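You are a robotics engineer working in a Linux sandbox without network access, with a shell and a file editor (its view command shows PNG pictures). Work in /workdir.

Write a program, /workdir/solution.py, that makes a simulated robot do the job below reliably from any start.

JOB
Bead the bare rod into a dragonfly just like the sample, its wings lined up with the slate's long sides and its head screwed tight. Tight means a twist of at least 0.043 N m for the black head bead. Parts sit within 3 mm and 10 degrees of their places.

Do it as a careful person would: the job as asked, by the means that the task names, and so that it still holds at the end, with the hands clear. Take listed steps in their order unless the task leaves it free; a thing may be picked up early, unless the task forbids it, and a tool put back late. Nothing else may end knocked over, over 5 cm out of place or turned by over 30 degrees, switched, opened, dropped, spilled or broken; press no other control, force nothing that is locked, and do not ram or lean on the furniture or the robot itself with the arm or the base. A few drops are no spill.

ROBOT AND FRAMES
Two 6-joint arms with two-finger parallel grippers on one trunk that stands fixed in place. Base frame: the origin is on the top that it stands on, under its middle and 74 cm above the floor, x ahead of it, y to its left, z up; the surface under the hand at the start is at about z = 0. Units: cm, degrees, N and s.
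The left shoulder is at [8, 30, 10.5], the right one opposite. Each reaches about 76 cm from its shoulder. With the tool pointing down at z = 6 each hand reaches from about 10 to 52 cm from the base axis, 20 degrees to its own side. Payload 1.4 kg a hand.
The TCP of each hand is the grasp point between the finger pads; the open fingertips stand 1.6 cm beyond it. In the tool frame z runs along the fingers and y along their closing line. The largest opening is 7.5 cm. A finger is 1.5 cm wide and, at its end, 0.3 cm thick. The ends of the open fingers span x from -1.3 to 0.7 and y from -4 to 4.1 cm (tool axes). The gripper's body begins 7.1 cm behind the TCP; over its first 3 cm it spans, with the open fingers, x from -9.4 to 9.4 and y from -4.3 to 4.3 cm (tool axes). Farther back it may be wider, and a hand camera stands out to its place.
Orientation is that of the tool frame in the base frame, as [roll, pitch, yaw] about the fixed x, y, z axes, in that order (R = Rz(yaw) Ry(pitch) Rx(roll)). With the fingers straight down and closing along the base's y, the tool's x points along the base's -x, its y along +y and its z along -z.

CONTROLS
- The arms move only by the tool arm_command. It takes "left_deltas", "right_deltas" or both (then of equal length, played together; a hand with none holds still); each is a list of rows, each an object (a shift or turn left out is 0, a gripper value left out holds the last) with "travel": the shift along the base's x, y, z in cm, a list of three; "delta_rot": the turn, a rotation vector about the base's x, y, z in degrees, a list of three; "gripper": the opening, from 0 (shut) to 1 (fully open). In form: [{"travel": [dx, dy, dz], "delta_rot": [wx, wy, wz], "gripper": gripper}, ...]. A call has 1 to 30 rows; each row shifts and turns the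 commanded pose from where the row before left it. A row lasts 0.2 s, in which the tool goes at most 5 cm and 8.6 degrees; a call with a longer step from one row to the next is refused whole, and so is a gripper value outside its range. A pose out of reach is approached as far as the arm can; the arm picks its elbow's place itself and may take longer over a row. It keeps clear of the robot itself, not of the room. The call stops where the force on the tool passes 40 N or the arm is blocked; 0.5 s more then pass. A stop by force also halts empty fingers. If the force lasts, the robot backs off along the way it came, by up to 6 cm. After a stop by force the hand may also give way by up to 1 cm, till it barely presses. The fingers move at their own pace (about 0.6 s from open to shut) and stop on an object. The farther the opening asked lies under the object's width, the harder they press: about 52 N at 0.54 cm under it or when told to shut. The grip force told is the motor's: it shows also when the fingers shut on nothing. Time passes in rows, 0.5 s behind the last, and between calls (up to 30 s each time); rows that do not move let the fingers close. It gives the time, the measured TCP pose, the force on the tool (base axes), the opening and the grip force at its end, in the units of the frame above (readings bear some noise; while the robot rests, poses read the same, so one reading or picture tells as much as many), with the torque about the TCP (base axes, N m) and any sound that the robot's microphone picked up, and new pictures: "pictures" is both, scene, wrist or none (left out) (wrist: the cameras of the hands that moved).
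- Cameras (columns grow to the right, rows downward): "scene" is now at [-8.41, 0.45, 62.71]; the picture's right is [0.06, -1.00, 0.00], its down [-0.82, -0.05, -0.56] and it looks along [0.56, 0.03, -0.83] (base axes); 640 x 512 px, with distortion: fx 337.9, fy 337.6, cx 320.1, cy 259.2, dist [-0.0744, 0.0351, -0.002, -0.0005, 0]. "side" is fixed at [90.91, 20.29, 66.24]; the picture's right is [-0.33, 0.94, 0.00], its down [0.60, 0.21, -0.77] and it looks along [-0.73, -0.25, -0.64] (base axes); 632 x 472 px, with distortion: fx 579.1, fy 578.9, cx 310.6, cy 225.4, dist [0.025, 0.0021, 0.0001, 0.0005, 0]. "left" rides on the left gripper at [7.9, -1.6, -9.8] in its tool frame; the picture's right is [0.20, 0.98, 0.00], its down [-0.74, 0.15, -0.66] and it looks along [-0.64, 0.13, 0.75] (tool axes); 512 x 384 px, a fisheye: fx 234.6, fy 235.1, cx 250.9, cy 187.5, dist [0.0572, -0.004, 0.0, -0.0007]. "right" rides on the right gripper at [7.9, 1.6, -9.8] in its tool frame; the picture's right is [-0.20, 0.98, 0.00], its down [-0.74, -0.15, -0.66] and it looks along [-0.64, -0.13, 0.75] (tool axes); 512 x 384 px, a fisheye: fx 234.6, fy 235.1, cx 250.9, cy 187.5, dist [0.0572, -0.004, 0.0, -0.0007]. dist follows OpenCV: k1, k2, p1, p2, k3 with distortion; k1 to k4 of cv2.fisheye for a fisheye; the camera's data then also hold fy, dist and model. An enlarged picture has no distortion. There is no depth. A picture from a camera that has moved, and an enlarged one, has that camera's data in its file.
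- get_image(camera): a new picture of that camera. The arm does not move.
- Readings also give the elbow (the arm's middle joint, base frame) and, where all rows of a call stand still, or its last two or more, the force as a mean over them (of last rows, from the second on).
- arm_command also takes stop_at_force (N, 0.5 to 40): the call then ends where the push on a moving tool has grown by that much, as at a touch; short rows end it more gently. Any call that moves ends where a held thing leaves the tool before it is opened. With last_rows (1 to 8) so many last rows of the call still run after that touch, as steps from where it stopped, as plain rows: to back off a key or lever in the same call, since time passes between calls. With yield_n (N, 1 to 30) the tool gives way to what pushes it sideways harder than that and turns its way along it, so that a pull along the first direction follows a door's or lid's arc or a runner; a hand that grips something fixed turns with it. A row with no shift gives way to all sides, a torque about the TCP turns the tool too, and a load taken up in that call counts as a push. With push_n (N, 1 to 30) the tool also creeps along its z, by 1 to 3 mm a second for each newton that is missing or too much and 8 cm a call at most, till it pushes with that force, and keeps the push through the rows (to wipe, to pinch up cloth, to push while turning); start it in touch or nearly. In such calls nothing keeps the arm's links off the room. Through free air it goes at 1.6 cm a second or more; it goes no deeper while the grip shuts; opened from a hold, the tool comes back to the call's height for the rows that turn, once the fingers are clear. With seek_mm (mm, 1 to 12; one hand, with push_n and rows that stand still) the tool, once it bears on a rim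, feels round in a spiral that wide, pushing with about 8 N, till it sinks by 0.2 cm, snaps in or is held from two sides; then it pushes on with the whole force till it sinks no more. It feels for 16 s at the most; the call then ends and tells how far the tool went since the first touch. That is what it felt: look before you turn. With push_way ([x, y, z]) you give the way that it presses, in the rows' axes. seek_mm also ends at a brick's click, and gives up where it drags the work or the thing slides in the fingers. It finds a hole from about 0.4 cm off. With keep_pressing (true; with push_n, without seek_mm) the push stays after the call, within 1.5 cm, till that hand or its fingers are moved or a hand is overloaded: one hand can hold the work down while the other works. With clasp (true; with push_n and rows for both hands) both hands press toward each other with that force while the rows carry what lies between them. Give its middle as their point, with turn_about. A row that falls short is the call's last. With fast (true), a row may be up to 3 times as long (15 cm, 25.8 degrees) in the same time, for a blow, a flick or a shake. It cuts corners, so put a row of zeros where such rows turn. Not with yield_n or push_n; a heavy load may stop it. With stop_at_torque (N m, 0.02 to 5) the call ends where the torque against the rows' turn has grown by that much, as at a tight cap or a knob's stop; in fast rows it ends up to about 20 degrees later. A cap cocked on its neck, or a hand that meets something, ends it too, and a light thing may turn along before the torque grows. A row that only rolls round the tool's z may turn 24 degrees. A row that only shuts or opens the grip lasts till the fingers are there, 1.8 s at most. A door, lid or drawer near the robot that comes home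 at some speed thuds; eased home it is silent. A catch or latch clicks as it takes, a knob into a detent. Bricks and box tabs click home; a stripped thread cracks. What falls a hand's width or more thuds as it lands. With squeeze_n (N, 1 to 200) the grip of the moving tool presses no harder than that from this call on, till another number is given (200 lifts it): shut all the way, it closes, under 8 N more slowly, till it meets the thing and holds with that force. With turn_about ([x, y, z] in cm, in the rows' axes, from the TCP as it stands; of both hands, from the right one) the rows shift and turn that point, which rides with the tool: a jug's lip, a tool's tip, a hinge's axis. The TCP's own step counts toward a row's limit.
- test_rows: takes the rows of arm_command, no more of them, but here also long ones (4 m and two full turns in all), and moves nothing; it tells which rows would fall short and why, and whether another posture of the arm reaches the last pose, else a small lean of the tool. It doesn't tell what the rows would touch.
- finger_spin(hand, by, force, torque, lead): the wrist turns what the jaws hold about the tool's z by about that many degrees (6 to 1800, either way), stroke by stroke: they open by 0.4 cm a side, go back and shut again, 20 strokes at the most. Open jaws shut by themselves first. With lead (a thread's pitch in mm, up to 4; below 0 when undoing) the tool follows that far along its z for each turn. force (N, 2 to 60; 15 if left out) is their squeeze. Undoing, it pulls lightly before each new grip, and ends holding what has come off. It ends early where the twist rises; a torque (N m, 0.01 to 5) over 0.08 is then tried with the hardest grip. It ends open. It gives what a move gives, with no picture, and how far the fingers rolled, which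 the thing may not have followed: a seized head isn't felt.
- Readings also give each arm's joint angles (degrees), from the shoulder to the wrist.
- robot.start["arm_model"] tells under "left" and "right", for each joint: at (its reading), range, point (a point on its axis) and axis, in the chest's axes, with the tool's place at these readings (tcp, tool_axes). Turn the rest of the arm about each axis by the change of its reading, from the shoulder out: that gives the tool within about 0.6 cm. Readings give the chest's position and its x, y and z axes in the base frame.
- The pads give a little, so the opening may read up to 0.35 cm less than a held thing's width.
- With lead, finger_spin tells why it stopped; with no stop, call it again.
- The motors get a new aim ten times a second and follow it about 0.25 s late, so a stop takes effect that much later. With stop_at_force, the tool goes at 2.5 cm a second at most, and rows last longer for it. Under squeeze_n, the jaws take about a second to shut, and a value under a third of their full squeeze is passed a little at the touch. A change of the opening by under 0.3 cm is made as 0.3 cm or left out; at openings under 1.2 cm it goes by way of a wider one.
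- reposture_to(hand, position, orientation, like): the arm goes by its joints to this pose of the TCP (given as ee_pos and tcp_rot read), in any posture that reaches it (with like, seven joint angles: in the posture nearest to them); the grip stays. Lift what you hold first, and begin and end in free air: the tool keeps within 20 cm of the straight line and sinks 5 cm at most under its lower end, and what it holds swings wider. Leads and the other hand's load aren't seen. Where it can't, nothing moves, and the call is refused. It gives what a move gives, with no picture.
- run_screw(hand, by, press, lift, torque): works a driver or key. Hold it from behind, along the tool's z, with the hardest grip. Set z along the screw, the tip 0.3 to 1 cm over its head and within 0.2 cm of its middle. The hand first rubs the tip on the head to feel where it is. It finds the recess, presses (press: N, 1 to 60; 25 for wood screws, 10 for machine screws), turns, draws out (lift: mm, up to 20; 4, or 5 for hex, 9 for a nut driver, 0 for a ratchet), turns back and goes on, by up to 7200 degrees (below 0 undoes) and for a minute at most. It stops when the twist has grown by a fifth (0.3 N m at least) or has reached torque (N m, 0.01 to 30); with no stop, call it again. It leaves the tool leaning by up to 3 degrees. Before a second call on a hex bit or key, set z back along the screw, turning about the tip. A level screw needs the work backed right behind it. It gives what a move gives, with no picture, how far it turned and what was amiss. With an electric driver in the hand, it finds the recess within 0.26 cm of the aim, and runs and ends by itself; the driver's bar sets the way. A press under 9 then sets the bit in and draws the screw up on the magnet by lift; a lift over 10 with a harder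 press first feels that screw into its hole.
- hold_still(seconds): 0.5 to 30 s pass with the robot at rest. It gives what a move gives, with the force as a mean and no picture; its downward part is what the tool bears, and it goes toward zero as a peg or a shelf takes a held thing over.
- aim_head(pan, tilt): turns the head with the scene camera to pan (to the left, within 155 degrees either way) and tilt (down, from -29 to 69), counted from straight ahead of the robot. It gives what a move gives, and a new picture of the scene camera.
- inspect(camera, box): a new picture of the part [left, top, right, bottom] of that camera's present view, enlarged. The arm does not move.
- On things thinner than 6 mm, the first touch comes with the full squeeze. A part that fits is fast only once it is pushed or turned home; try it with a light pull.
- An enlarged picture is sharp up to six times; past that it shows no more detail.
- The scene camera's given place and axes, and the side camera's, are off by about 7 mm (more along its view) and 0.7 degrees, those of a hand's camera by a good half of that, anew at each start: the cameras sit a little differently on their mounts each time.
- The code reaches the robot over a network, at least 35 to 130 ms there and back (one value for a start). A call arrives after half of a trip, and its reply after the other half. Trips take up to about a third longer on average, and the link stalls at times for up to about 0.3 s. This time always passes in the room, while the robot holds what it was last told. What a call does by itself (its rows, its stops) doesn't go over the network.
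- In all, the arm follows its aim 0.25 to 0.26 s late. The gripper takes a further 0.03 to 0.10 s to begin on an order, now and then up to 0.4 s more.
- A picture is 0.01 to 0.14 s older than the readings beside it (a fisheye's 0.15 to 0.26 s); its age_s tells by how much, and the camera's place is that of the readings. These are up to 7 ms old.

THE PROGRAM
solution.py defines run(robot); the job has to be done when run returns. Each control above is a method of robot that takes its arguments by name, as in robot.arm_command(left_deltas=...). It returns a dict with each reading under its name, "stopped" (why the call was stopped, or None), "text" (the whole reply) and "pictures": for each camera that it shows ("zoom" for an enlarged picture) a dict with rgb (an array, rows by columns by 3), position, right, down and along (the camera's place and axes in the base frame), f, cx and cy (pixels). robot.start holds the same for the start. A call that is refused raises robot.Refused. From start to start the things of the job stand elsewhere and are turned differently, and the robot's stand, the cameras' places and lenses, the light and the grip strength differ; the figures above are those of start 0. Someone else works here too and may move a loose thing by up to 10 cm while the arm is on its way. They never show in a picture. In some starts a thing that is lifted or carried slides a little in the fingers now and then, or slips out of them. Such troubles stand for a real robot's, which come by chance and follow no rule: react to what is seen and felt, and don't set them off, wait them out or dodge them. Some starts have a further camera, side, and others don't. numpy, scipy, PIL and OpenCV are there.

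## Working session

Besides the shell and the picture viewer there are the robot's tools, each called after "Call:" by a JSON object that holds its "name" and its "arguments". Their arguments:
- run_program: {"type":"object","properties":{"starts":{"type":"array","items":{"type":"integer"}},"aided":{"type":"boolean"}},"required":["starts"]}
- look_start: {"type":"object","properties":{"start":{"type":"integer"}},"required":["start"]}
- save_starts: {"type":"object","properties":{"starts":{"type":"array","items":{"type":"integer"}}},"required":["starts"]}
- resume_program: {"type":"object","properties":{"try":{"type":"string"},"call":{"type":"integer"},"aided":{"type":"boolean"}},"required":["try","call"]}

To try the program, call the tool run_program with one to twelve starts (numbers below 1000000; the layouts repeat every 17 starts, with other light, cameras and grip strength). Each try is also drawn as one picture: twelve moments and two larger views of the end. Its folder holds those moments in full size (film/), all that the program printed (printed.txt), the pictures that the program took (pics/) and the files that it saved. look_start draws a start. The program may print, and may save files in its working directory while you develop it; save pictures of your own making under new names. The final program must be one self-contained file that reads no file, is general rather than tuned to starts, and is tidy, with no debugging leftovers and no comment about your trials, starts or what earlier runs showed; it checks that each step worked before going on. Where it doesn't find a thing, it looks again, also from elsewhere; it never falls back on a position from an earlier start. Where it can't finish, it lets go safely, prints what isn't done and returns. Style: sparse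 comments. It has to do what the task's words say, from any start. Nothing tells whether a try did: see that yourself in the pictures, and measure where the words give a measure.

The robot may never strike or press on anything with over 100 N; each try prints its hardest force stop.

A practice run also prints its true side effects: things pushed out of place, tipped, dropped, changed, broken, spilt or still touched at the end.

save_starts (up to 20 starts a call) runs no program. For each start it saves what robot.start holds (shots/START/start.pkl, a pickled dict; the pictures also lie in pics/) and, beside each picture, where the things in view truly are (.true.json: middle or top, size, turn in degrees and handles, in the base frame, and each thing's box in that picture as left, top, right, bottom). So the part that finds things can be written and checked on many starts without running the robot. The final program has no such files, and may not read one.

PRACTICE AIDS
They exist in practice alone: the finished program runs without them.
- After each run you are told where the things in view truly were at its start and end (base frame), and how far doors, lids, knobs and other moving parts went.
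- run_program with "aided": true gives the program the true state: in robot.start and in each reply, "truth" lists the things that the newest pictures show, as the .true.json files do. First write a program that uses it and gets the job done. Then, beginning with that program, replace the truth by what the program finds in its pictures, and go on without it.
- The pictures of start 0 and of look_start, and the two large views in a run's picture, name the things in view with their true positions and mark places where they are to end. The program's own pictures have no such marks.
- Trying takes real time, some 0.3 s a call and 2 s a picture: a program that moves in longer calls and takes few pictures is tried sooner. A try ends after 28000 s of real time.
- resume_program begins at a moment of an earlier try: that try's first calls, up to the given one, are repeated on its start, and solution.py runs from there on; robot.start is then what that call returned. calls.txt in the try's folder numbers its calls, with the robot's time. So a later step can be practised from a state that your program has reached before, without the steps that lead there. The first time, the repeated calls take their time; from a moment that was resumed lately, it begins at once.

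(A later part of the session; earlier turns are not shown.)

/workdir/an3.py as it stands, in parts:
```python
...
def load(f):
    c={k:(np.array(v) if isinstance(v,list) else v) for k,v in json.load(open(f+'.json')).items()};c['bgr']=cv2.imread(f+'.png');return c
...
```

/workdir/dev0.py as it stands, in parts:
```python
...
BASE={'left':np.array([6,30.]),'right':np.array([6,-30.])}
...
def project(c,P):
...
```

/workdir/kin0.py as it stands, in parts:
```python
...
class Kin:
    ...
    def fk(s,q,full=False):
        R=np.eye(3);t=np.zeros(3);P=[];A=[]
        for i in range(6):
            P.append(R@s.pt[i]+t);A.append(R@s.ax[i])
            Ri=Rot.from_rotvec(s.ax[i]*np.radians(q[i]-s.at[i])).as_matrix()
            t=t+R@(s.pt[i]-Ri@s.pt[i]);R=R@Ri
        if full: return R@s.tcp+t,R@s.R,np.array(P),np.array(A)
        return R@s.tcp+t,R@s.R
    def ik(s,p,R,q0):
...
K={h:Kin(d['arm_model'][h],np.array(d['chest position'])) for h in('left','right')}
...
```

```bash
cd /workdir; cat > an5.py <<'EOF'
import json,numpy as np,cv2
from dev0 import *
from kin0 import K
from scipy.optimize import least_squares
np.set_printoptions(precision=2)
HUE={'purple':271,'blue':225,'green':121,'orange':23,'teal':176,'red':0}
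def blobs(im):
    hsv=cv2.cvtColor(im.astype(np.float32)/255,cv2.COLOR_RGB2HSV);o={}
    for k,h in HUE.items():
        m=(abs((hsv[...,0]-h+180)%360-180)<(8 if k in('orange','red') else 20))&(hsv[...,1]>(.55 if k=='orange' else .3))&(hsv[...,2]>.15)
        cs,_=cv2.findContours(cv2.morphologyEx(m.astype(np.uint8),cv2.MORPH_CLOSE,np.ones((3,3))),cv2.RETR_EXTERNAL,cv2.CHAIN_APPROX_NONE);o[k]=[]
        for c in cs:
            M=cv2.moments(cv2.convexHull(c))
            if M['m00']>8:o[k].append([M['m10']/M['m00'],M['m01']/M['m00']])
    return o
def moved(c,p,R,p2,R2):
    D=R2@R.T;return dict(c,position=p2+D@(c['position']-p),**{k:D@c[k] for k in('right','down','along')})
rv=lambda v:Rot.from_rotvec(v,degrees=True).as_matrix()
for s in(7,11,15):
  out,pics,am=pickle.load(open(f'runs/008_start{s}/out.pkl','rb'))
  L={(k,tuple(t['centre'])) for o in out for t in o[4] for k in HUE if k in t['name']}
  sm=[t for t in pics['truth'] if 'sample' in t['name']][0]['centre']
  L=list(L)+[('teal',(sm[0],sm[1],14.4)),('orange',(sm[0],sm[1],10.7))]
  for hand in BASE:
    obs=[];k=K[hand]
    for h,(p,R),q,c,truth in out:
        if h!=hand: continue
        B=blobs(c['rgb']);P=[];U=[]
        for n,x in L:
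            uv=project(c,x)[0]
            if not B[n]: continue
            dd=np.linalg.norm(np.array(B[n])-uv,axis=1)
            if (dd<30).sum()==1:P.append(x);U.append(B[n][dd.argmin()])
        q=k.ik(p,R,q)[0]
        if len(P)>=3:obs.append((p,R,q,c,np.array(P),np.array(U)))
    print(s,hand)
    for p,R,q,c,P,U in obs:
        f=lambda x:np.r_[(project(moved(c,p,R,p+R@x[:3],R@rv(x[3:])),P)-U).ravel(),x[:3]/1,x[3:]/5]
        r=least_squares(f,np.zeros(6),loss='soft_l1');r=least_squares(f,r.x,loss='cauchy')
        if s!=11: print('  ',q.round(0),len(P),'tool dp',r.x[:3],'dr',r.x[3:],'world dp',R@r.x[:3],round(np.median(abs(r.fun[:-6])),2))
    for name,mask in(('tool',[0]*6+[1]*6),('joints',[1]*9+[0]*3),('both',[1]*12)):
        def f(x):
            x=x*mask;e=[]
            for p,R,q,c,P,U in obs:
                p2,R2=k.fk(q+x[:6]);e.append((project(moved(c,p,R,p2+R2@x[6:9],R2@rv(x[9:])),P)-U).ravel())
            return np.r_[np.concatenate(e),x/([3]*6+[.5]*3+[3]*3)]
        r=least_squares(f,np.zeros(12),loss='soft_l1');r=least_squares(f,r.x,loss='cauchy')
        print(' ',name,r.x,round(np.median(abs(r.fun[:-12])),2))
EOF
python3 an5.py 2>&1
```

```text
7 left
   [  8.  -6. 114.  64.  86. -29.] 6 tool dp [ 0.85  0.06 -0.46] dr [0.02 4.44 3.44] world dp [-0.68  0.6   0.32] 0.18
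   [  1. -15. 127.  59.  68. -66.] 5 tool dp [ 0.67 -0.12 -0.15] dr [1.21 3.8  2.83] world dp [-0.37  0.58 -0.13] 0.21
   [ -9. -22. 140.  33.  61. -42.] 4 tool dp [ 1.25 -0.5   0.15] dr [2.35 4.99 6.34] world dp [-0.97  0.19 -0.92] 0.03
   [ 28. -29. 104.  77.  92.   5.] 9 tool dp [-0.34  0.07  0.47] dr [-0.22 -0.12  8.92] world dp [ 0.5  -0.14 -0.26] 0.18
   [59. -8. 89. 71. 95.  9.] 6 tool dp [ 0.61  1.18 -0.14] dr [-2.68  4.69  4.37] world dp [ 0.49  1.23 -0.17] 0.28
   [ 77.   7.  74.  86. 127.  69.] 6 tool dp [-0.24  0.42  0.4 ] dr [-1.83  0.99  9.87] world dp [ 0.46  0.39 -0.16] 0.24
   [39.  7. 75. 63. 90.  0.] 4 tool dp [ 0.21  0.33 -0.77] dr [-4.09  5.88  0.21] world dp [-0.28  0.64  0.51] 0.33
   [45. 21. 60. 58. 91.  2.] 3 tool dp [0.3  0.98 0.41] dr [-1.97  6.47  4.1 ] world dp [ 0.7   0.69 -0.51] 0.08
   [  6. -37. 113.  51.  94.   2.] 4 tool dp [ 0.51 -0.76  0.26] dr [-0.92  2.16  6.63] world dp [-0.12 -0.75 -0.56] 0.21
  tool [   0.    -27.79  -64.42   43.34   17.01 -173.83    0.5    -0.08   -0.89   -1.11    4.35    4.2 ] 4.46
  joints [-1.07  1.84 -0.47  1.97  2.47 -3.94  0.2  -1.08 -0.88  0.    0.    0.  ] 3.09
  both [-1.24  1.6  -2.96  3.7   1.95 -1.33  0.4  -1.12 -0.22 -0.07  2.33  2.83] 2.64
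7 right
   [  8.  -5. 115.  64.  86. -29.] 5 tool dp [-0.19  0.58  0.31] dr [ 0.25 -2.28  4.52] world dp [-0.17  0.6  -0.27] 0.09
   [  1. -15. 127.  59.  68. -66.] 8 tool dp [-0.22  0.13 -0.17] dr [ 1.8  -0.92  2.89] world dp [-0.07  0.17  0.25] 0.14
   [ -8. -21. 139.  34.  61. -42.] 6 tool dp [-0.08  0.24 -0.4 ] dr [-0.17 -1.09  0.72] world dp [-0.31  0.05  0.36] 0.1
   [ 27. -29. 105.  77.  91.   4.] 5 tool dp [-0.96  0.76 -0.09] dr [-2.63 -5.52  0.25] world dp [0.45 1.01 0.54] 0.16
   [59. -8. 88. 72. 95.  9.] 7 tool dp [ 0.05  0.87 -0.18] dr [-0.5  -1.83  3.31] world dp [-0.74  0.47  0.13] 0.21
   [ 76.   7.  73.  86. 127.  68.] 6 tool dp [ 0.46  0.8  -0.48] dr [-2.56  0.36  2.52] world dp [-0.71  0.76  0.08] 0.19
   [39.  7. 75. 64. 91.  1.] 6 tool dp [ 1.19  0.45 -0.03] dr [ 0.72 -4.35  4.58] world dp [-1.06 -0.27 -0.65] 0.1
   [45. 21. 60. 58. 91.  2.] 5 tool dp [ 0.27  0.48 -0.4 ] dr [-1.35 -2.81  1.96] world dp [-0.67  0.03  0.13] 0.13
   [  5. -37. 113.  51.  94.   3.] 3 tool dp [ 0.03 -0.23 -0.04] dr [  0.17 -18.24  -4.67] world dp [-0.05 -0.23  0.  ] 0.31
  tool [  0.   -82.92 -17.55 300.28 180.36  18.46  -0.28   0.49  -0.21  -1.07  -1.49   3.34] 3.75
  joints [ 0.24 -0.38  6.37 -7.87 -0.78  3.87 -0.58 -0.37 -2.49  0.    0.    0.  ] 1.19
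  both [ 0.2  -0.45  6.08 -7.62 -0.85  1.37 -0.61 -0.14 -2.51  0.18  0.48  2.42] 1.2
Traceback (most recent call last):
  File "/workdir/an5.py", line 22, in <module>
    sm=[t for t in pics['truth'] if 'sample' in t['name']][0]['centre']
       ~~~~~~~~~~~~~~~~~~~~~~~~~~~~~~~~~~~~~~~~~~~~~~~~~~~^^^
IndexError: list index out of range
```

```bash
cd /workdir; python3 - <<'EOF'
s=open('an5.py').read()
s=s[:s.index('for s in(7,11,15)')]+'''
import glob
def truth(s):
    seen={}
    for f in glob.glob(f'/workdir/shots/{s%17}/pics/*.true.json'):
        for t in json.load(open(f))['things']: seen[(t['name'],tuple(t['centre']))]=t
    return list(seen.values())
if __name__=='__main__':
 for s in(7,11,15):
  out,pics,am=pickle.load(open(f'runs/008_start{s}/out.pkl','rb'))
  L={(k,tuple(t['centre'])) for t in truth(s)+pics['truth'] for k in HUE if k in t['name']}
  sm=[t for t in truth(s) if 'sample' in t['name']][0]['centre']
  L=list(L)#+[('teal',(sm[0],sm[1],14.4)),('orange',(sm[0],sm[1],10.7))]
  for hand in BASE:
    k=K[hand];obs=[(p,R,k.ik(p,R,q)[0],c,blobs(c['rgb'])) for h,(p,R),q,c,_ in out if h==hand]
    print(s,hand)
    def cam(o,x):
        p,R,q,c,B=o;p2,R2=k.fk(q+x[:6]);return moved(c,p,R,p2+R2@x[6:9]+x[12:15],R2@rv(x[9:12]))
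    def assoc(x,tol):
        A=[]
        for o in obs:
            P=[];U=[];c=cam(o,x);B=o[4]
            for n,X in L:
                uv=project(c,X)[0]
                if not B[n] or uv.min()<8 or uv[1]>376: continue
                dd=np.linalg.norm(np.array(B[n])-uv,axis=1)
                if (dd<tol).sum()==1:P.append(X);U.append(B[n][dd.argmin()])
            A.append((np.array(P).reshape(-1,3),np.array(U).reshape(-1,2)))
        return A
    def f(x,mask): return np.r_[np.concatenate([(project(cam(o,x*mask),P)-U).ravel() for o,(P,U) in zip(obs,A)]),x/([2]*6+[.3]*3+[2]*3+[.3]*3)]
    x=np.zeros(15)
    for tol in(30,15,8):
        A=assoc(x,tol);x=least_squares(f,x,loss='cauchy',f_scale=tol/6,args=(1,)).x
    for name,mask in(('tool',[0]*6+[1]*6+[0]*3),('tool+w',[0]*6+[1]*9),('joints',[1]*9+[0]*6),('both',[1]*12+[0]*3),('all',1)):
        r=least_squares(f,x,loss='soft_l1',args=(np.array(mask),))
        print(' ',name,r.x.round(2),round(np.median(abs(r.fun[:-15])),2),len(r.fun))
    if s==15:
      for o,(P,U) in zip(obs,A): print(o[2].round(),(project(cam(o,r.x),P)-U).round().astype(int).tolist())
'''
open('an5.py','w').write(s)
EOF
python3 an5.py
```

```text
7 left
  tool [ 0.    0.    0.    0.    0.    0.    0.91  0.18 -1.43 -2.34  4.86  4.99  0.   -0.    0.  ] 2.38 75
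  tool+w [ 0.    0.    0.    0.    0.    0.    0.75 -0.59 -1.49 -2.01  4.77  5.01  0.59  0.77 -0.12] 2.68 75
  joints [-0.34  1.1   6.86 -4.76  1.91 -3.91 -0.06  0.29 -3.7   0.    0.   -0.    0.    0.    0.  ] 2.01 75
  both [-0.59  0.59  5.58 -3.56  1.74 -2.75 -0.29  0.16 -3.39  0.11  1.65  1.37 -0.    0.    0.  ] 1.51 75
  all [ 0.04 -1.29  8.36 -4.1   1.32 -1.99  0.61  0.01 -3.3  -0.24  1.1   1.89  2.24 -0.75  0.21] 0.98 75
7 right
  tool [ 0.   -0.    0.   -0.   -0.    0.   -0.21  0.23  0.29 -1.19 -1.43  3.67  0.    0.    0.  ] 3.6 85
  tool+w [ 0.   -0.   -0.    0.   -0.    0.    0.61  0.12 -1.99  0.03 -1.85  3.06  0.97  1.91 -2.  ] 2.03 85
  joints [-0.03 -0.12  5.69 -7.24 -0.8   3.66 -0.47 -0.18 -2.33  0.    0.    0.    0.    0.    0.  ] 1.16 85
  both [ 0.01 -0.32  5.77 -7.26 -0.84  1.57 -0.54 -0.07 -2.37  0.07  0.33  2.09  0.    0.    0.  ] 1.02 85
  all [ 0.36 -0.9   6.85 -7.63 -0.93  1.77 -0.35 -0.03 -2.61  0.2   0.11  2.01  0.71  0.15  0.01] 0.82 85
11 left
  tool [ 0.    0.    0.    0.    0.    0.    0.01  0.46  0.42 -1.17  1.15 -1.95  0.    0.    0.  ] 1.71 77
  tool+w [ 0.    0.   -0.    0.   -0.   -0.    0.52 -0.69  0.23 -0.73  1.37 -1.42  1.52  0.7  -0.05] 1.32 77
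  joints [ 0.42  0.4   1.76 -1.77  1.25  2.44  0.04  0.74 -0.42  0.    0.    0.   -0.    0.    0.  ] 1.8 77
  both [ 0.58 -0.34  1.44 -1.46  1.2   0.48 -0.05  0.64 -0.25 -0.07  1.42 -1.98  0.    0.    0.  ] 1.49 77
  all [ 0.77 -0.62  3.12 -2.36  0.9   0.84  0.22  0.14 -0.69 -0.16  1.01 -1.52  1.28  0.23  0.12] 1.38 77
11 right
  tool [ 0.    0.    0.   -0.    0.    0.    0.3  -0.33 -0.86 -2.32  1.53  4.98  0.    0.    0.  ] 2.44 75
  tool+w [ 0.    0.   -0.    0.    0.    0.   -0.01 -0.19 -3.2  -1.31  0.15  4.32  0.42  0.73 -2.95] 2.64 75
  joints [-0.14  0.87  7.68 -8.03 -1.6   5.   -0.5  -0.72 -3.88  0.    0.   -0.    0.    0.    0.  ] 1.55 75
  both [-0.09  0.87  7.71 -8.08 -1.58  1.07 -0.46 -0.44 -3.91  0.08 -0.01  3.98 -0.    0.    0.  ] 1.55 75
  all [ 0.47 -1.6  11.43 -9.81 -2.35  3.03 -0.24  0.05 -4.42  0.34  0.26  2.26  2.01 -0.24 -0.13] 1.27 75
15 left
  tool [ 0.    0.    0.   -0.   -0.    0.    1.52  0.33 -1.54 -0.27  2.9  -3.86 -0.    0.    0.  ] 2.88 91
  tool+w [ 0.    0.   -0.    0.    0.    0.    0.49 -1.26 -1.52 -0.08  3.28 -3.67  0.42  1.88 -0.33] 2.25 91
  joints [-1.33  1.6   3.29 -1.74  0.18  3.44  0.36  0.2  -2.69  0.    0.    0.    0.    0.    0.  ] 2.05 91
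  both [-1.04  1.02  3.   -1.24  0.46  1.12  0.17  0.22 -2.46  0.68  0.9  -2.62 -0.    0.    0.  ] 1.58 91
  all [-0.14 -0.15  4.96 -1.54 -0.3   2.99  0.61 -0.61 -2.59  0.23  0.6  -0.8   2.28  0.8   0.08] 1.64 91
[  8.  -5. 114.  64.  85. -29.] [[1, 0], [0, 0], [2, 0], [2, 0], [2, 0], [0, -2]]
[  1. -15. 127.  59.  68. -66.] [[0, 2], [-1, 2], [5, 1], [4, 1], [5, 1]]
[ -9. -22. 140.  33.  60. -43.] [[-5, 0], [-6, 1], [-1, -3], [-2, -4], [0, -4], [-6, 2]]
[ 27. -29. 105.  76.  91.   4.] [[-3, 0], [-5, 3], [-4, 3]]
[58. -8. 89. 71. 95.  8.] [[0, -1], [0, 0], [2, -4], [1, -3], [0, -2], [1, -3], [0, 0]]
[ 76.   7.  73.  86. 127.  69.] [[-2, 0], [-1, 2], [-3, -2], [-2, 3]]
[39.  7. 75. 63. 90.  0.] [[2, 0], [2, 0], [5, 2], [1, -1]]
[45. 21. 61. 58. 91.  2.] [[-2, 0], [-2, -1]]
[30.  9. 86. 28. 90. -1.] []
[  6. -37. 113.  51.  94.   3.] [[1, 6]]
15 right
  tool [ 0.   -0.   -0.   -0.   -0.    0.    1.31 -3.04 -1.67  0.17  5.73 -3.53  0.    0.    0.  ] 4.71 91
  tool+w [ 0.    0.    0.    0.    0.    0.    0.55  0.09 -1.27 -1.02  6.04 -4.31  2.24 -3.53 -0.08] 4.44 91
  joints [-0.28  3.49 -0.06  1.95  2.29 -2.11  0.53 -1.06 -1.24  0.    0.    0.    0.    0.    0.  ] 2.34 91
  both [-0.55  3.02 -0.41  2.23  2.25 -2.    0.25 -1.17 -1.16 -0.52  1.46 -0.56 -0.    0.    0.  ] 2.05 91
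  all [ 0.39  0.67  3.16  1.18  1.7  -1.29  0.89 -0.02 -1.58  0.36  1.25 -1.19  2.8  -0.07  0.14] 1.15 91
[  9.  -5. 114.  63.  86. -30.] [[0, 0], [0, -1], [1, -1], [1, -2], [0, 0]]
[  1. -15. 127.  59.  68. -66.] [[-2, -1], [-5, 3], [-4, 2], [-4, 0]]
[ -8. -21. 140.  33.  61. -41.] [[0, -2], [6, 1], [1, 0], [-1, -1], [3, -1]]
[ 27. -29. 105.  76.  91.   4.] [[4, 6], [3, 6]]
[58. -8. 88. 71. 95.  8.] [[0, -1], [0, 0], [-1, -2], [0, 0], [1, -1], [-1, -1], [0, 0]]
[ 77.   7.  73.  86. 127.  69.] [[0, 1], [0, -1], [3, 4], [-4, 6], [0, -2]]
[39.  7. 75. 63. 90.  0.] [[-4, 3], [-6, 4], [-5, 1], [-7, 3]]
[45. 22. 59. 58. 91.  2.] [[1, -2], [0, -2], [0, 0], [1, -3]]
[31.  9. 86. 29. 90. -1.] []
[  7. -37. 114.  51.  94.   3.] [[0, 4], [1, 6]]
```

```bash
cd /workdir && ls && ls runs && cat dev0.py && cat kin0.py && cat mont.py
```

```text
__pycache__
an1.py
an2.py
an3.py
an4.py
an5.py
an6.py
dev0.py
kin0.py
mont.py
pics
plot.py
runs
shots
solution.py
start0
v
002_start0
003_start0
004_start0
005_start0
006_start0
007_start0
008_start11
008_start15
008_start7
import numpy as np, cv2, time, pickle
from scipy.spatial.transform import Rotation as Rot
np.set_printoptions(precision=2,suppress=True,linewidth=170)
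DOWN=np.diag([-1.,1,-1])
BASE={'left':np.array([6,30.]),'right':np.array([6,-30.])}
def rot(ax,deg): return Rot.from_euler(ax,deg,degrees=True).as_matrix()
def toolR(az,tilt,roll=0): return rot('z',az)@rot('y',-tilt)@DOWN@rot('z',roll)
def azim(h,p):
    d=np.array(p[:2])-BASE[h]; return np.degrees(np.arctan2(d[1],d[0]))
def project(c,P):
    P=np.atleast_2d(P)-c['position']; X=np.stack([P@c['right'],P@c['down'],P@c['along']],1)
    d=c.get('dist'); m=c.get('model')
    if m=='fisheye':
        r=np.hypot(X[:,0],X[:,1])+1e-9; t=np.arctan2(r,X[:,2]); td=t*(1+d[0]*t**2+d[1]*t**4+d[2]*t**6+d[3]*t**8); x,y=X[:,0]*td/r,X[:,1]*td/r
    else:
        x,y=X[:,0]/X[:,2],X[:,1]/X[:,2]
        if m:
            r2=x*x+y*y;k=1+d[0]*r2+d[1]*r2**2+d[4]*r2**3
            x,y=x*k+2*d[2]*x*y+d[3]*(r2+2*x*x),y*k+d[2]*(r2+2*y*y)+2*d[3]*x*y
    return np.stack([c['f']*x+c['cx'],c.get('fy',c['f'])*y+c['cy']],1)
class Dev:
    def __init__(s,robot):
        s.r=robot; s.last=robot.start; s.log=[]
        s.cmd={h:s.pose(h) for h in BASE}
        try:
            s.cams={k:{a:b for a,b in v.items() if a!='rgb'} for k,v in robot.start['pictures'].items()}
            s.mount={}
            for h in BASE:
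                p,R=s.pose(h);c=s.cams[h]
                s.mount[h]={'position':R.T@(c['position']-p),**{k:R.T@c[k] for k in('right','down','along')}}
            pickle.dump((s.cams,s.mount),open('/workdir/v/cams.pkl','wb'))
        except Exception as e:
            s.cams,s.mount=pickle.load(open('/workdir/v/cams.pkl','rb'))
    def pose(s,h): return np.array(s.last[h+'_ee_pos']),rot('xyz',s.last[h+'_tcp_rot'])
    def q(s,h): return np.array(s.last[h+'_joint angles'])[[0,1,3,4,5,6]]
    def cam(s,n):
        c=dict(s.cams[n])
        if n in BASE:
            p,R=s.pose(n);m=s.mount[n]
            c.update({k:R@m[k] for k in m});c['position']=c['position']+p
        return c
    def go(s,h,p=None,R=None,g=None,step=4.,still=0,show=True,**kw):
        p0,R0=s.cmd[h]; p=p0 if p is None else np.array(p,float); R=R0 if R is None else R
        w=Rot.from_matrix(R@R0.T).as_rotvec(degrees=True)
        n=int(max(1,np.ceil(np.linalg.norm(p-p0)/step),np.ceil(np.linalg.norm(w)/(2*step))))
        row={'travel':list((p-p0)/n),'delta_rot':list(w/n)}
        if g is not None: row['gripper']=g/7.5
        r=s.r.arm_command(**{h+'_deltas':[row]*n+[{}]*still},**kw)
        s.last=r; s.cmd[h]=(p,R)
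        pm,Rm=s.pose(h)
        s.log.append(dict(h=h,cp=p,cR=R,p=pm,R=Rm,q=s.q(h),F=r[h+'_wrist_force'],T=r[h+'_wrist_torque'],t=r['time_s']))
        extra=[l for l in r['text'].split('\n') if not l.startswith(('left_','right_','chest','head','time_s')) and 'joints allow' not in l]
        if show: print(h[0],'cmd',p,'err',pm-p,Rot.from_matrix(Rm@R.T).as_rotvec(degrees=True),'q',s.q(h),'F',r[h+'_wrist_force'],r[h+'_wrist_torque'],'w',r[h+'_width'],r[h+'_gripper_force'],r['stopped'] or '',extra or '')
        return r
    def by(s,h,d,**kw): return s.go(h,s.cmd[h][0]+d,**kw)
    def zoom(s,n,P,k=6):
        u,v=project(s.cam(n),P)[0]; w,hh={'scene':(640,512),'side':(632,472)}.get(n,(512,512)); w/=2*k;hh/=2*k
        W,H={'scene':(640,512),'side':(632,472)}.get(n,(512,384));u=np.clip(u,w,W-w);v=np.clip(v,hh,H-hh)
        r=s.r.inspect(camera=n,box=[int(u-w),int(v-hh),int(u+w),int(v+hh)]); s.truth=r.get('truth'); return r['pictures']['zoom']
    def tr(s,name,cam='scene'):
        r=s.r.get_image(camera=cam); t=r['truth']
        t=t['things'] if isinstance(t,dict) else t
        for x in t:
            if any(n in x['name'] for n in name.split(',')): print('   TRUE',x['name'],x['centre'],x['yaw'],x['tilt'])
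    def save(s): pickle.dump(s.log,open('log.pkl','wb'))
import pickle, numpy as np
from scipy.spatial.transform import Rotation as Rot
np.set_printoptions(precision=3,suppress=True,linewidth=150)
d=pickle.load(open('shots/0/start.pkl','rb'))
class Kin:
    def __init__(s,m,chest):
        k=[0,1,3,4,5,6]
        s.at=np.array(m['at'])[k]; s.rng=np.array(m['range'])[k]; s.pt=np.array(m['point'])[k]+chest
        s.ax=np.array(m['axis'])[k]; s.ax/=np.linalg.norm(s.ax,axis=1)[:,None]
        s.tcp=np.array(m['tcp'])+chest; s.R=Rot.from_matrix(np.array(m['tool_axes']).T).as_matrix()
    def fk(s,q,full=False):
        R=np.eye(3);t=np.zeros(3);P=[];A=[]
        for i in range(6):
            P.append(R@s.pt[i]+t);A.append(R@s.ax[i])
            Ri=Rot.from_rotvec(s.ax[i]*np.radians(q[i]-s.at[i])).as_matrix()
            t=t+R@(s.pt[i]-Ri@s.pt[i]);R=R@Ri
        if full: return R@s.tcp+t,R@s.R,np.array(P),np.array(A)
        return R@s.tcp+t,R@s.R
    def ik(s,p,R,q0):
        q=np.array(q0,float)
        for it in range(60):
            pp,RR,P,A=s.fk(q,True)
            e=np.r_[p-pp,20*Rot.from_matrix(R@RR.T).as_rotvec()]
            if np.linalg.norm(e)<1e-3:break
            J=np.vstack([np.cross(A,pp-P).T,20*A.T])
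            dq=np.degrees(np.linalg.solve(J.T@J+0.5*np.eye(6),J.T@e))
            q+=dq*min(1,15/np.abs(dq).max())
        return q,np.linalg.norm(e)
K={h:Kin(d['arm_model'][h],np.array(d['chest position'])) for h in('left','right')}
if __name__=='__main__':
    k=K['right']
    for q in ([21.5, 26.9, 65.6, 87.4, 89.0, 21.4],[0,0,90,0,90,0],[0,0,0,0,90,0]):
        p,R,P,A=k.fk(q,True);print(p,Rot.from_matrix(R).as_euler('xyz',degrees=True));print(P);print(A)
    p,R,P,A=K['left'].fk([0,0,90,0,90,0],True);print(p,R,P,A)
    D=np.diag([-1.,1,-1])
    for tilt in (0,10,20,30,45,60,75,90):
      for z in (2,20):
        out=[]
        for r in range(15,86,5):
            R=Rot.from_euler('y',-tilt,degrees=True).as_matrix()@D
            q,e=k.ik(np.array([6+r,-30,z]),R,k.at)
            ok=e<.05 and (q>k.rng[:,0]).all() and (q<k.rng[:,1]).all()
            out.append(f'{r}:{q[3]:.0f}{"" if ok else "x"}' if e<.05 else f'{r}:--')
        print(tilt,z,' '.join(out))
import sys,glob
from PIL import Image, ImageDraw
def mont(files,out,cols=3,size=512):
    rows=(len(files)+cols-1)//cols
    W=Image.new('RGB',(size*cols,size*rows))
    for i,f in enumerate(files):
        im=Image.open(f).convert('RGB'); s=size/max(im.size); im=im.resize((int(im.size[0]*s),int(im.size[1]*s)),Image.BICUBIC)
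        ImageDraw.Draw(im).text((3,3),'/'.join(f.split('/')[-3:]),fill=(255,255,0))
        W.paste(im,(size*(i%cols),size*(i//cols)))
    W.save(out)
if __name__=='__main__':
    mont(sys.argv[3:],'v/m.png',int(sys.argv[1]),int(sys.argv[2]))
```

View /workdir/start0/pics/000_scene.png

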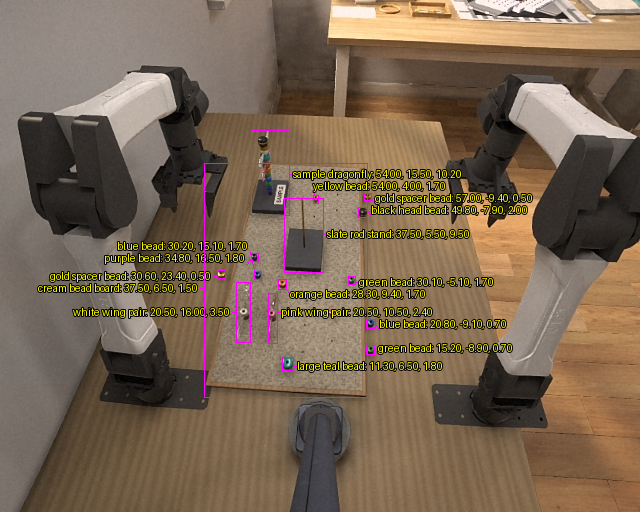

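```bash
cd /workdir && cat solution.py && ls runs/006_start0/pics | head -80 && ls runs/007_start0/pics | head -60 && cat shots/0/pics/*scene.true.json | head -c 3000
```

```text
import sys,os; sys.path.insert(0,'/workdir')
from dev0 import *
def run(robot):
    d=Dev(robot); t0=time.time(); out=[]; pics={}
    for h in BASE:
        p,R=d.pose(h)
        pics[h]=[(d.zoom(h,p+R@[0.7,y,1.2],6),p,R,d.last[h+'_width']) for y in(-3.75,3.75)]
    def shot(h):
        r=robot.get_image(camera=h);out.append((h,d.pose(h),d.q(h),r['pictures'][h],r['truth']))
    for h,s in(('right',-1),('left',1)):
        for x,y,z,az,tilt in((30,27,10,40,10),(28,27,8,70,25),(32,28,7,40,42),(22,22,22,20,25),(22,5,24,50,30),(20,0,24,0,40),(36,5,24,40,35),(40,-4,24,40,42),(48,5,25,30,60),(30,28,24,0,50)):
            d.go(h,[x,s*y,z],toolR(-s*az,tilt),show=False);shot(h)
        d.go(h,[20,s*33,22],toolR(s*10,45),show=False)
    r=robot.aim_head(pan=0,tilt=55);d.cams['scene']=r['pictures']['scene'];pics['scene']=r['pictures']['scene'];pics['truth']=r['truth']
    y=6.5 if [t for t in r['truth'] if 'board' in t['name']][0]['centre'][1]>0 else -6.5
    pics['tiles']=[d.zoom('scene',[x,y,0],k) for x,k in((18,2.4),(40,3),(64,3.8))]
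    pickle.dump((out,pics,robot.start['arm_model']),open('out.pkl','wb'))
    print(time.time()-t0)
000_left.json
000_left.png
000_right.json
000_right.png
000_scene.json
000_scene.png
000_side.json
000_side.png
002_zoom.json
002_zoom.png
003_zoom.json
003_zoom.png
005_zoom.json
005_zoom.png
008_zoom.json
008_zoom.png
010_zoom.json
010_zoom.png
014_zoom.json
014_zoom.png
018_zoom.json
018_zoom.png
019_right.json
019_right.png
024_zoom.json
024_zoom.png
028_zoom.json
028_zoom.png
029_zoom.json
029_zoom.png
000_left.json
000_left.png
000_right.json
000_right.png
000_scene.json
000_scene.png
000_side.json
000_side.png
007_zoom.json
007_zoom.png
008_zoom.json
008_zoom.png
013_zoom.json
013_zoom.png
014_zoom.json
014_zoom.png
017_zoom.json
017_zoom.png
018_zoom.json
018_zoom.png
019_left.json
019_left.png
{"time_s": 0.0, "things": [{"name": "slate rod stand", "centre": [37.5, 5.5, 9.5], "size": [11.0, 8.0, 17.0], "yaw": 0.0, "tilt": 0, "foot_top_z": [1.0, 18.0], "box": [284, 198, 323, 272]}, {"name": "purple bead", "centre": [34.8, 16.5, 1.8], "size": [1.3, 1.3, 1.6], "yaw": -140.0, "tilt": 0, "foot_top_z": [1.0, 2.6], "box": [251, 253, 258, 261]}, {"name": "blue bead", "centre": [30.2, 15.1, 1.7], "size": [1.5, 1.5, 1.4], "yaw": 86.0, "tilt": 0, "foot_top_z": [1.0, 2.4], "box": [254, 271, 261, 279]}, {"name": "green bead", "centre": [15.2, -8.9, 0.7], "size": [1.5, 1.5, 1.4], "yaw": 28.0, "tilt": 0, "foot_top_z": [0.0, 1.4], "box": [366, 345, 374, 354]}, {"name": "blue bead", "centre": [20.8, -9.1, 0.7], "size": [1.5, 1.5, 1.4], "yaw": -78.0, "tilt": 0, "foot_top_z": [0.0, 1.4], "box": [366, 319, 375, 328]}, {"name": "green bead", "centre": [30.1, -5.1, 1.7], "size": [1.5, 1.5, 1.4], "yaw": 141.0, "tilt": 0, "foot_top_z": [1.0, 2.4], "box": [348, 276, 355, 284]}, {"name": "orange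 bead", "centre": [28.3, 9.4, 1.7], "size": [1.7, 1.7, 1.4], "yaw": -74.0, "tilt": 0, "foot_top_z": [1.0, 2.4], "box": [278, 279, 286, 289]}, {"name": "gold spacer bead", "centre": [30.6, 23.4, 0.5], "size": [1.8, 1.8, 1.0], "yaw": 61.0, "tilt": 180, "foot_top_z": [0.0, 1.0], "box": [217, 270, 225, 278]}, {"name": "pink wing pair", "centre": [20.5, 10.5, 2.4], "size": [10.8, 1.5, 2.3], "yaw": 0.0, "tilt": 0, "foot_top_z": [1.3, 3.6], "box": [268, 293, 277, 343]}, {"name": "large teal bead", "centre": [11.3, 6.5, 1.8], "size": [2.2, 2.2, 1.6], "yaw": 95.0, "tilt": 0, "foot_top_z": [1.0, 2.6], "box": [282, 357, 293, 370]}, {"name": "white wing pair", "centre": [20.5, 16.0, 3.5], "size": [12.9, 1.5, 2.2], "yaw": 0.0, "tilt": 0, "foot_top_z": [2.4, 4.6], "box": [236, 282, 250, 342]}, {"name": "gold spacer bead", "centre": [57.0, -9.4, 0.5], "size": [1.8, 1.8, 1.0], "yaw": -136.0, "tilt": 0, "foot_top_z": [0.0, 1.0], "box": [364, 193, 371, 200]}, {"name": "black head bead", "centre": [49.8, -7.9, 2.0], "size": [2.2, 2.1, 2.0], "yaw": 129.0, "tilt": 0, "foot_top_z": [1.0, 3.0], "box": [358, 207, 367, 217]}, {"name": "sample dragonfly", "centre": [54.0, 15.5, 10.2], "size": [12.9, 8.0, 18.4], "yaw": 0.0, "tilt": 0, "foot_top_z": [1.0, 19.4], "box": [251, 130, 289, 215]}, {"name": "cream bead board", "centre": [37.5, 6.5, 1.5], "size": [62.0, 29.0, 2.9], "yaw": 0.0, "tilt": 0, "foot_top_z": [0.0, 2.9], "box": [204, 163, 367, 397]}, {"name": "yellow bead", "centre": [54.0, 4.0, 1.7], "size": [1.5, 1.5, 1.4], "yaw": 0.0, "tilt": 0, "foot_top_z": [1.0, 2.4], "box": [313, 195, 318, 203]}]}
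```

```bash
cd /workdir && python mont.py 4 400 runs/006_start0/pics/0{02,05,08,10,14,18,24,28,29}_zoom.png runs/006_start0/pics/019_right.png runs/007_start0/pics/0{07,13}_zoom.png
```

```text
(no output)
```

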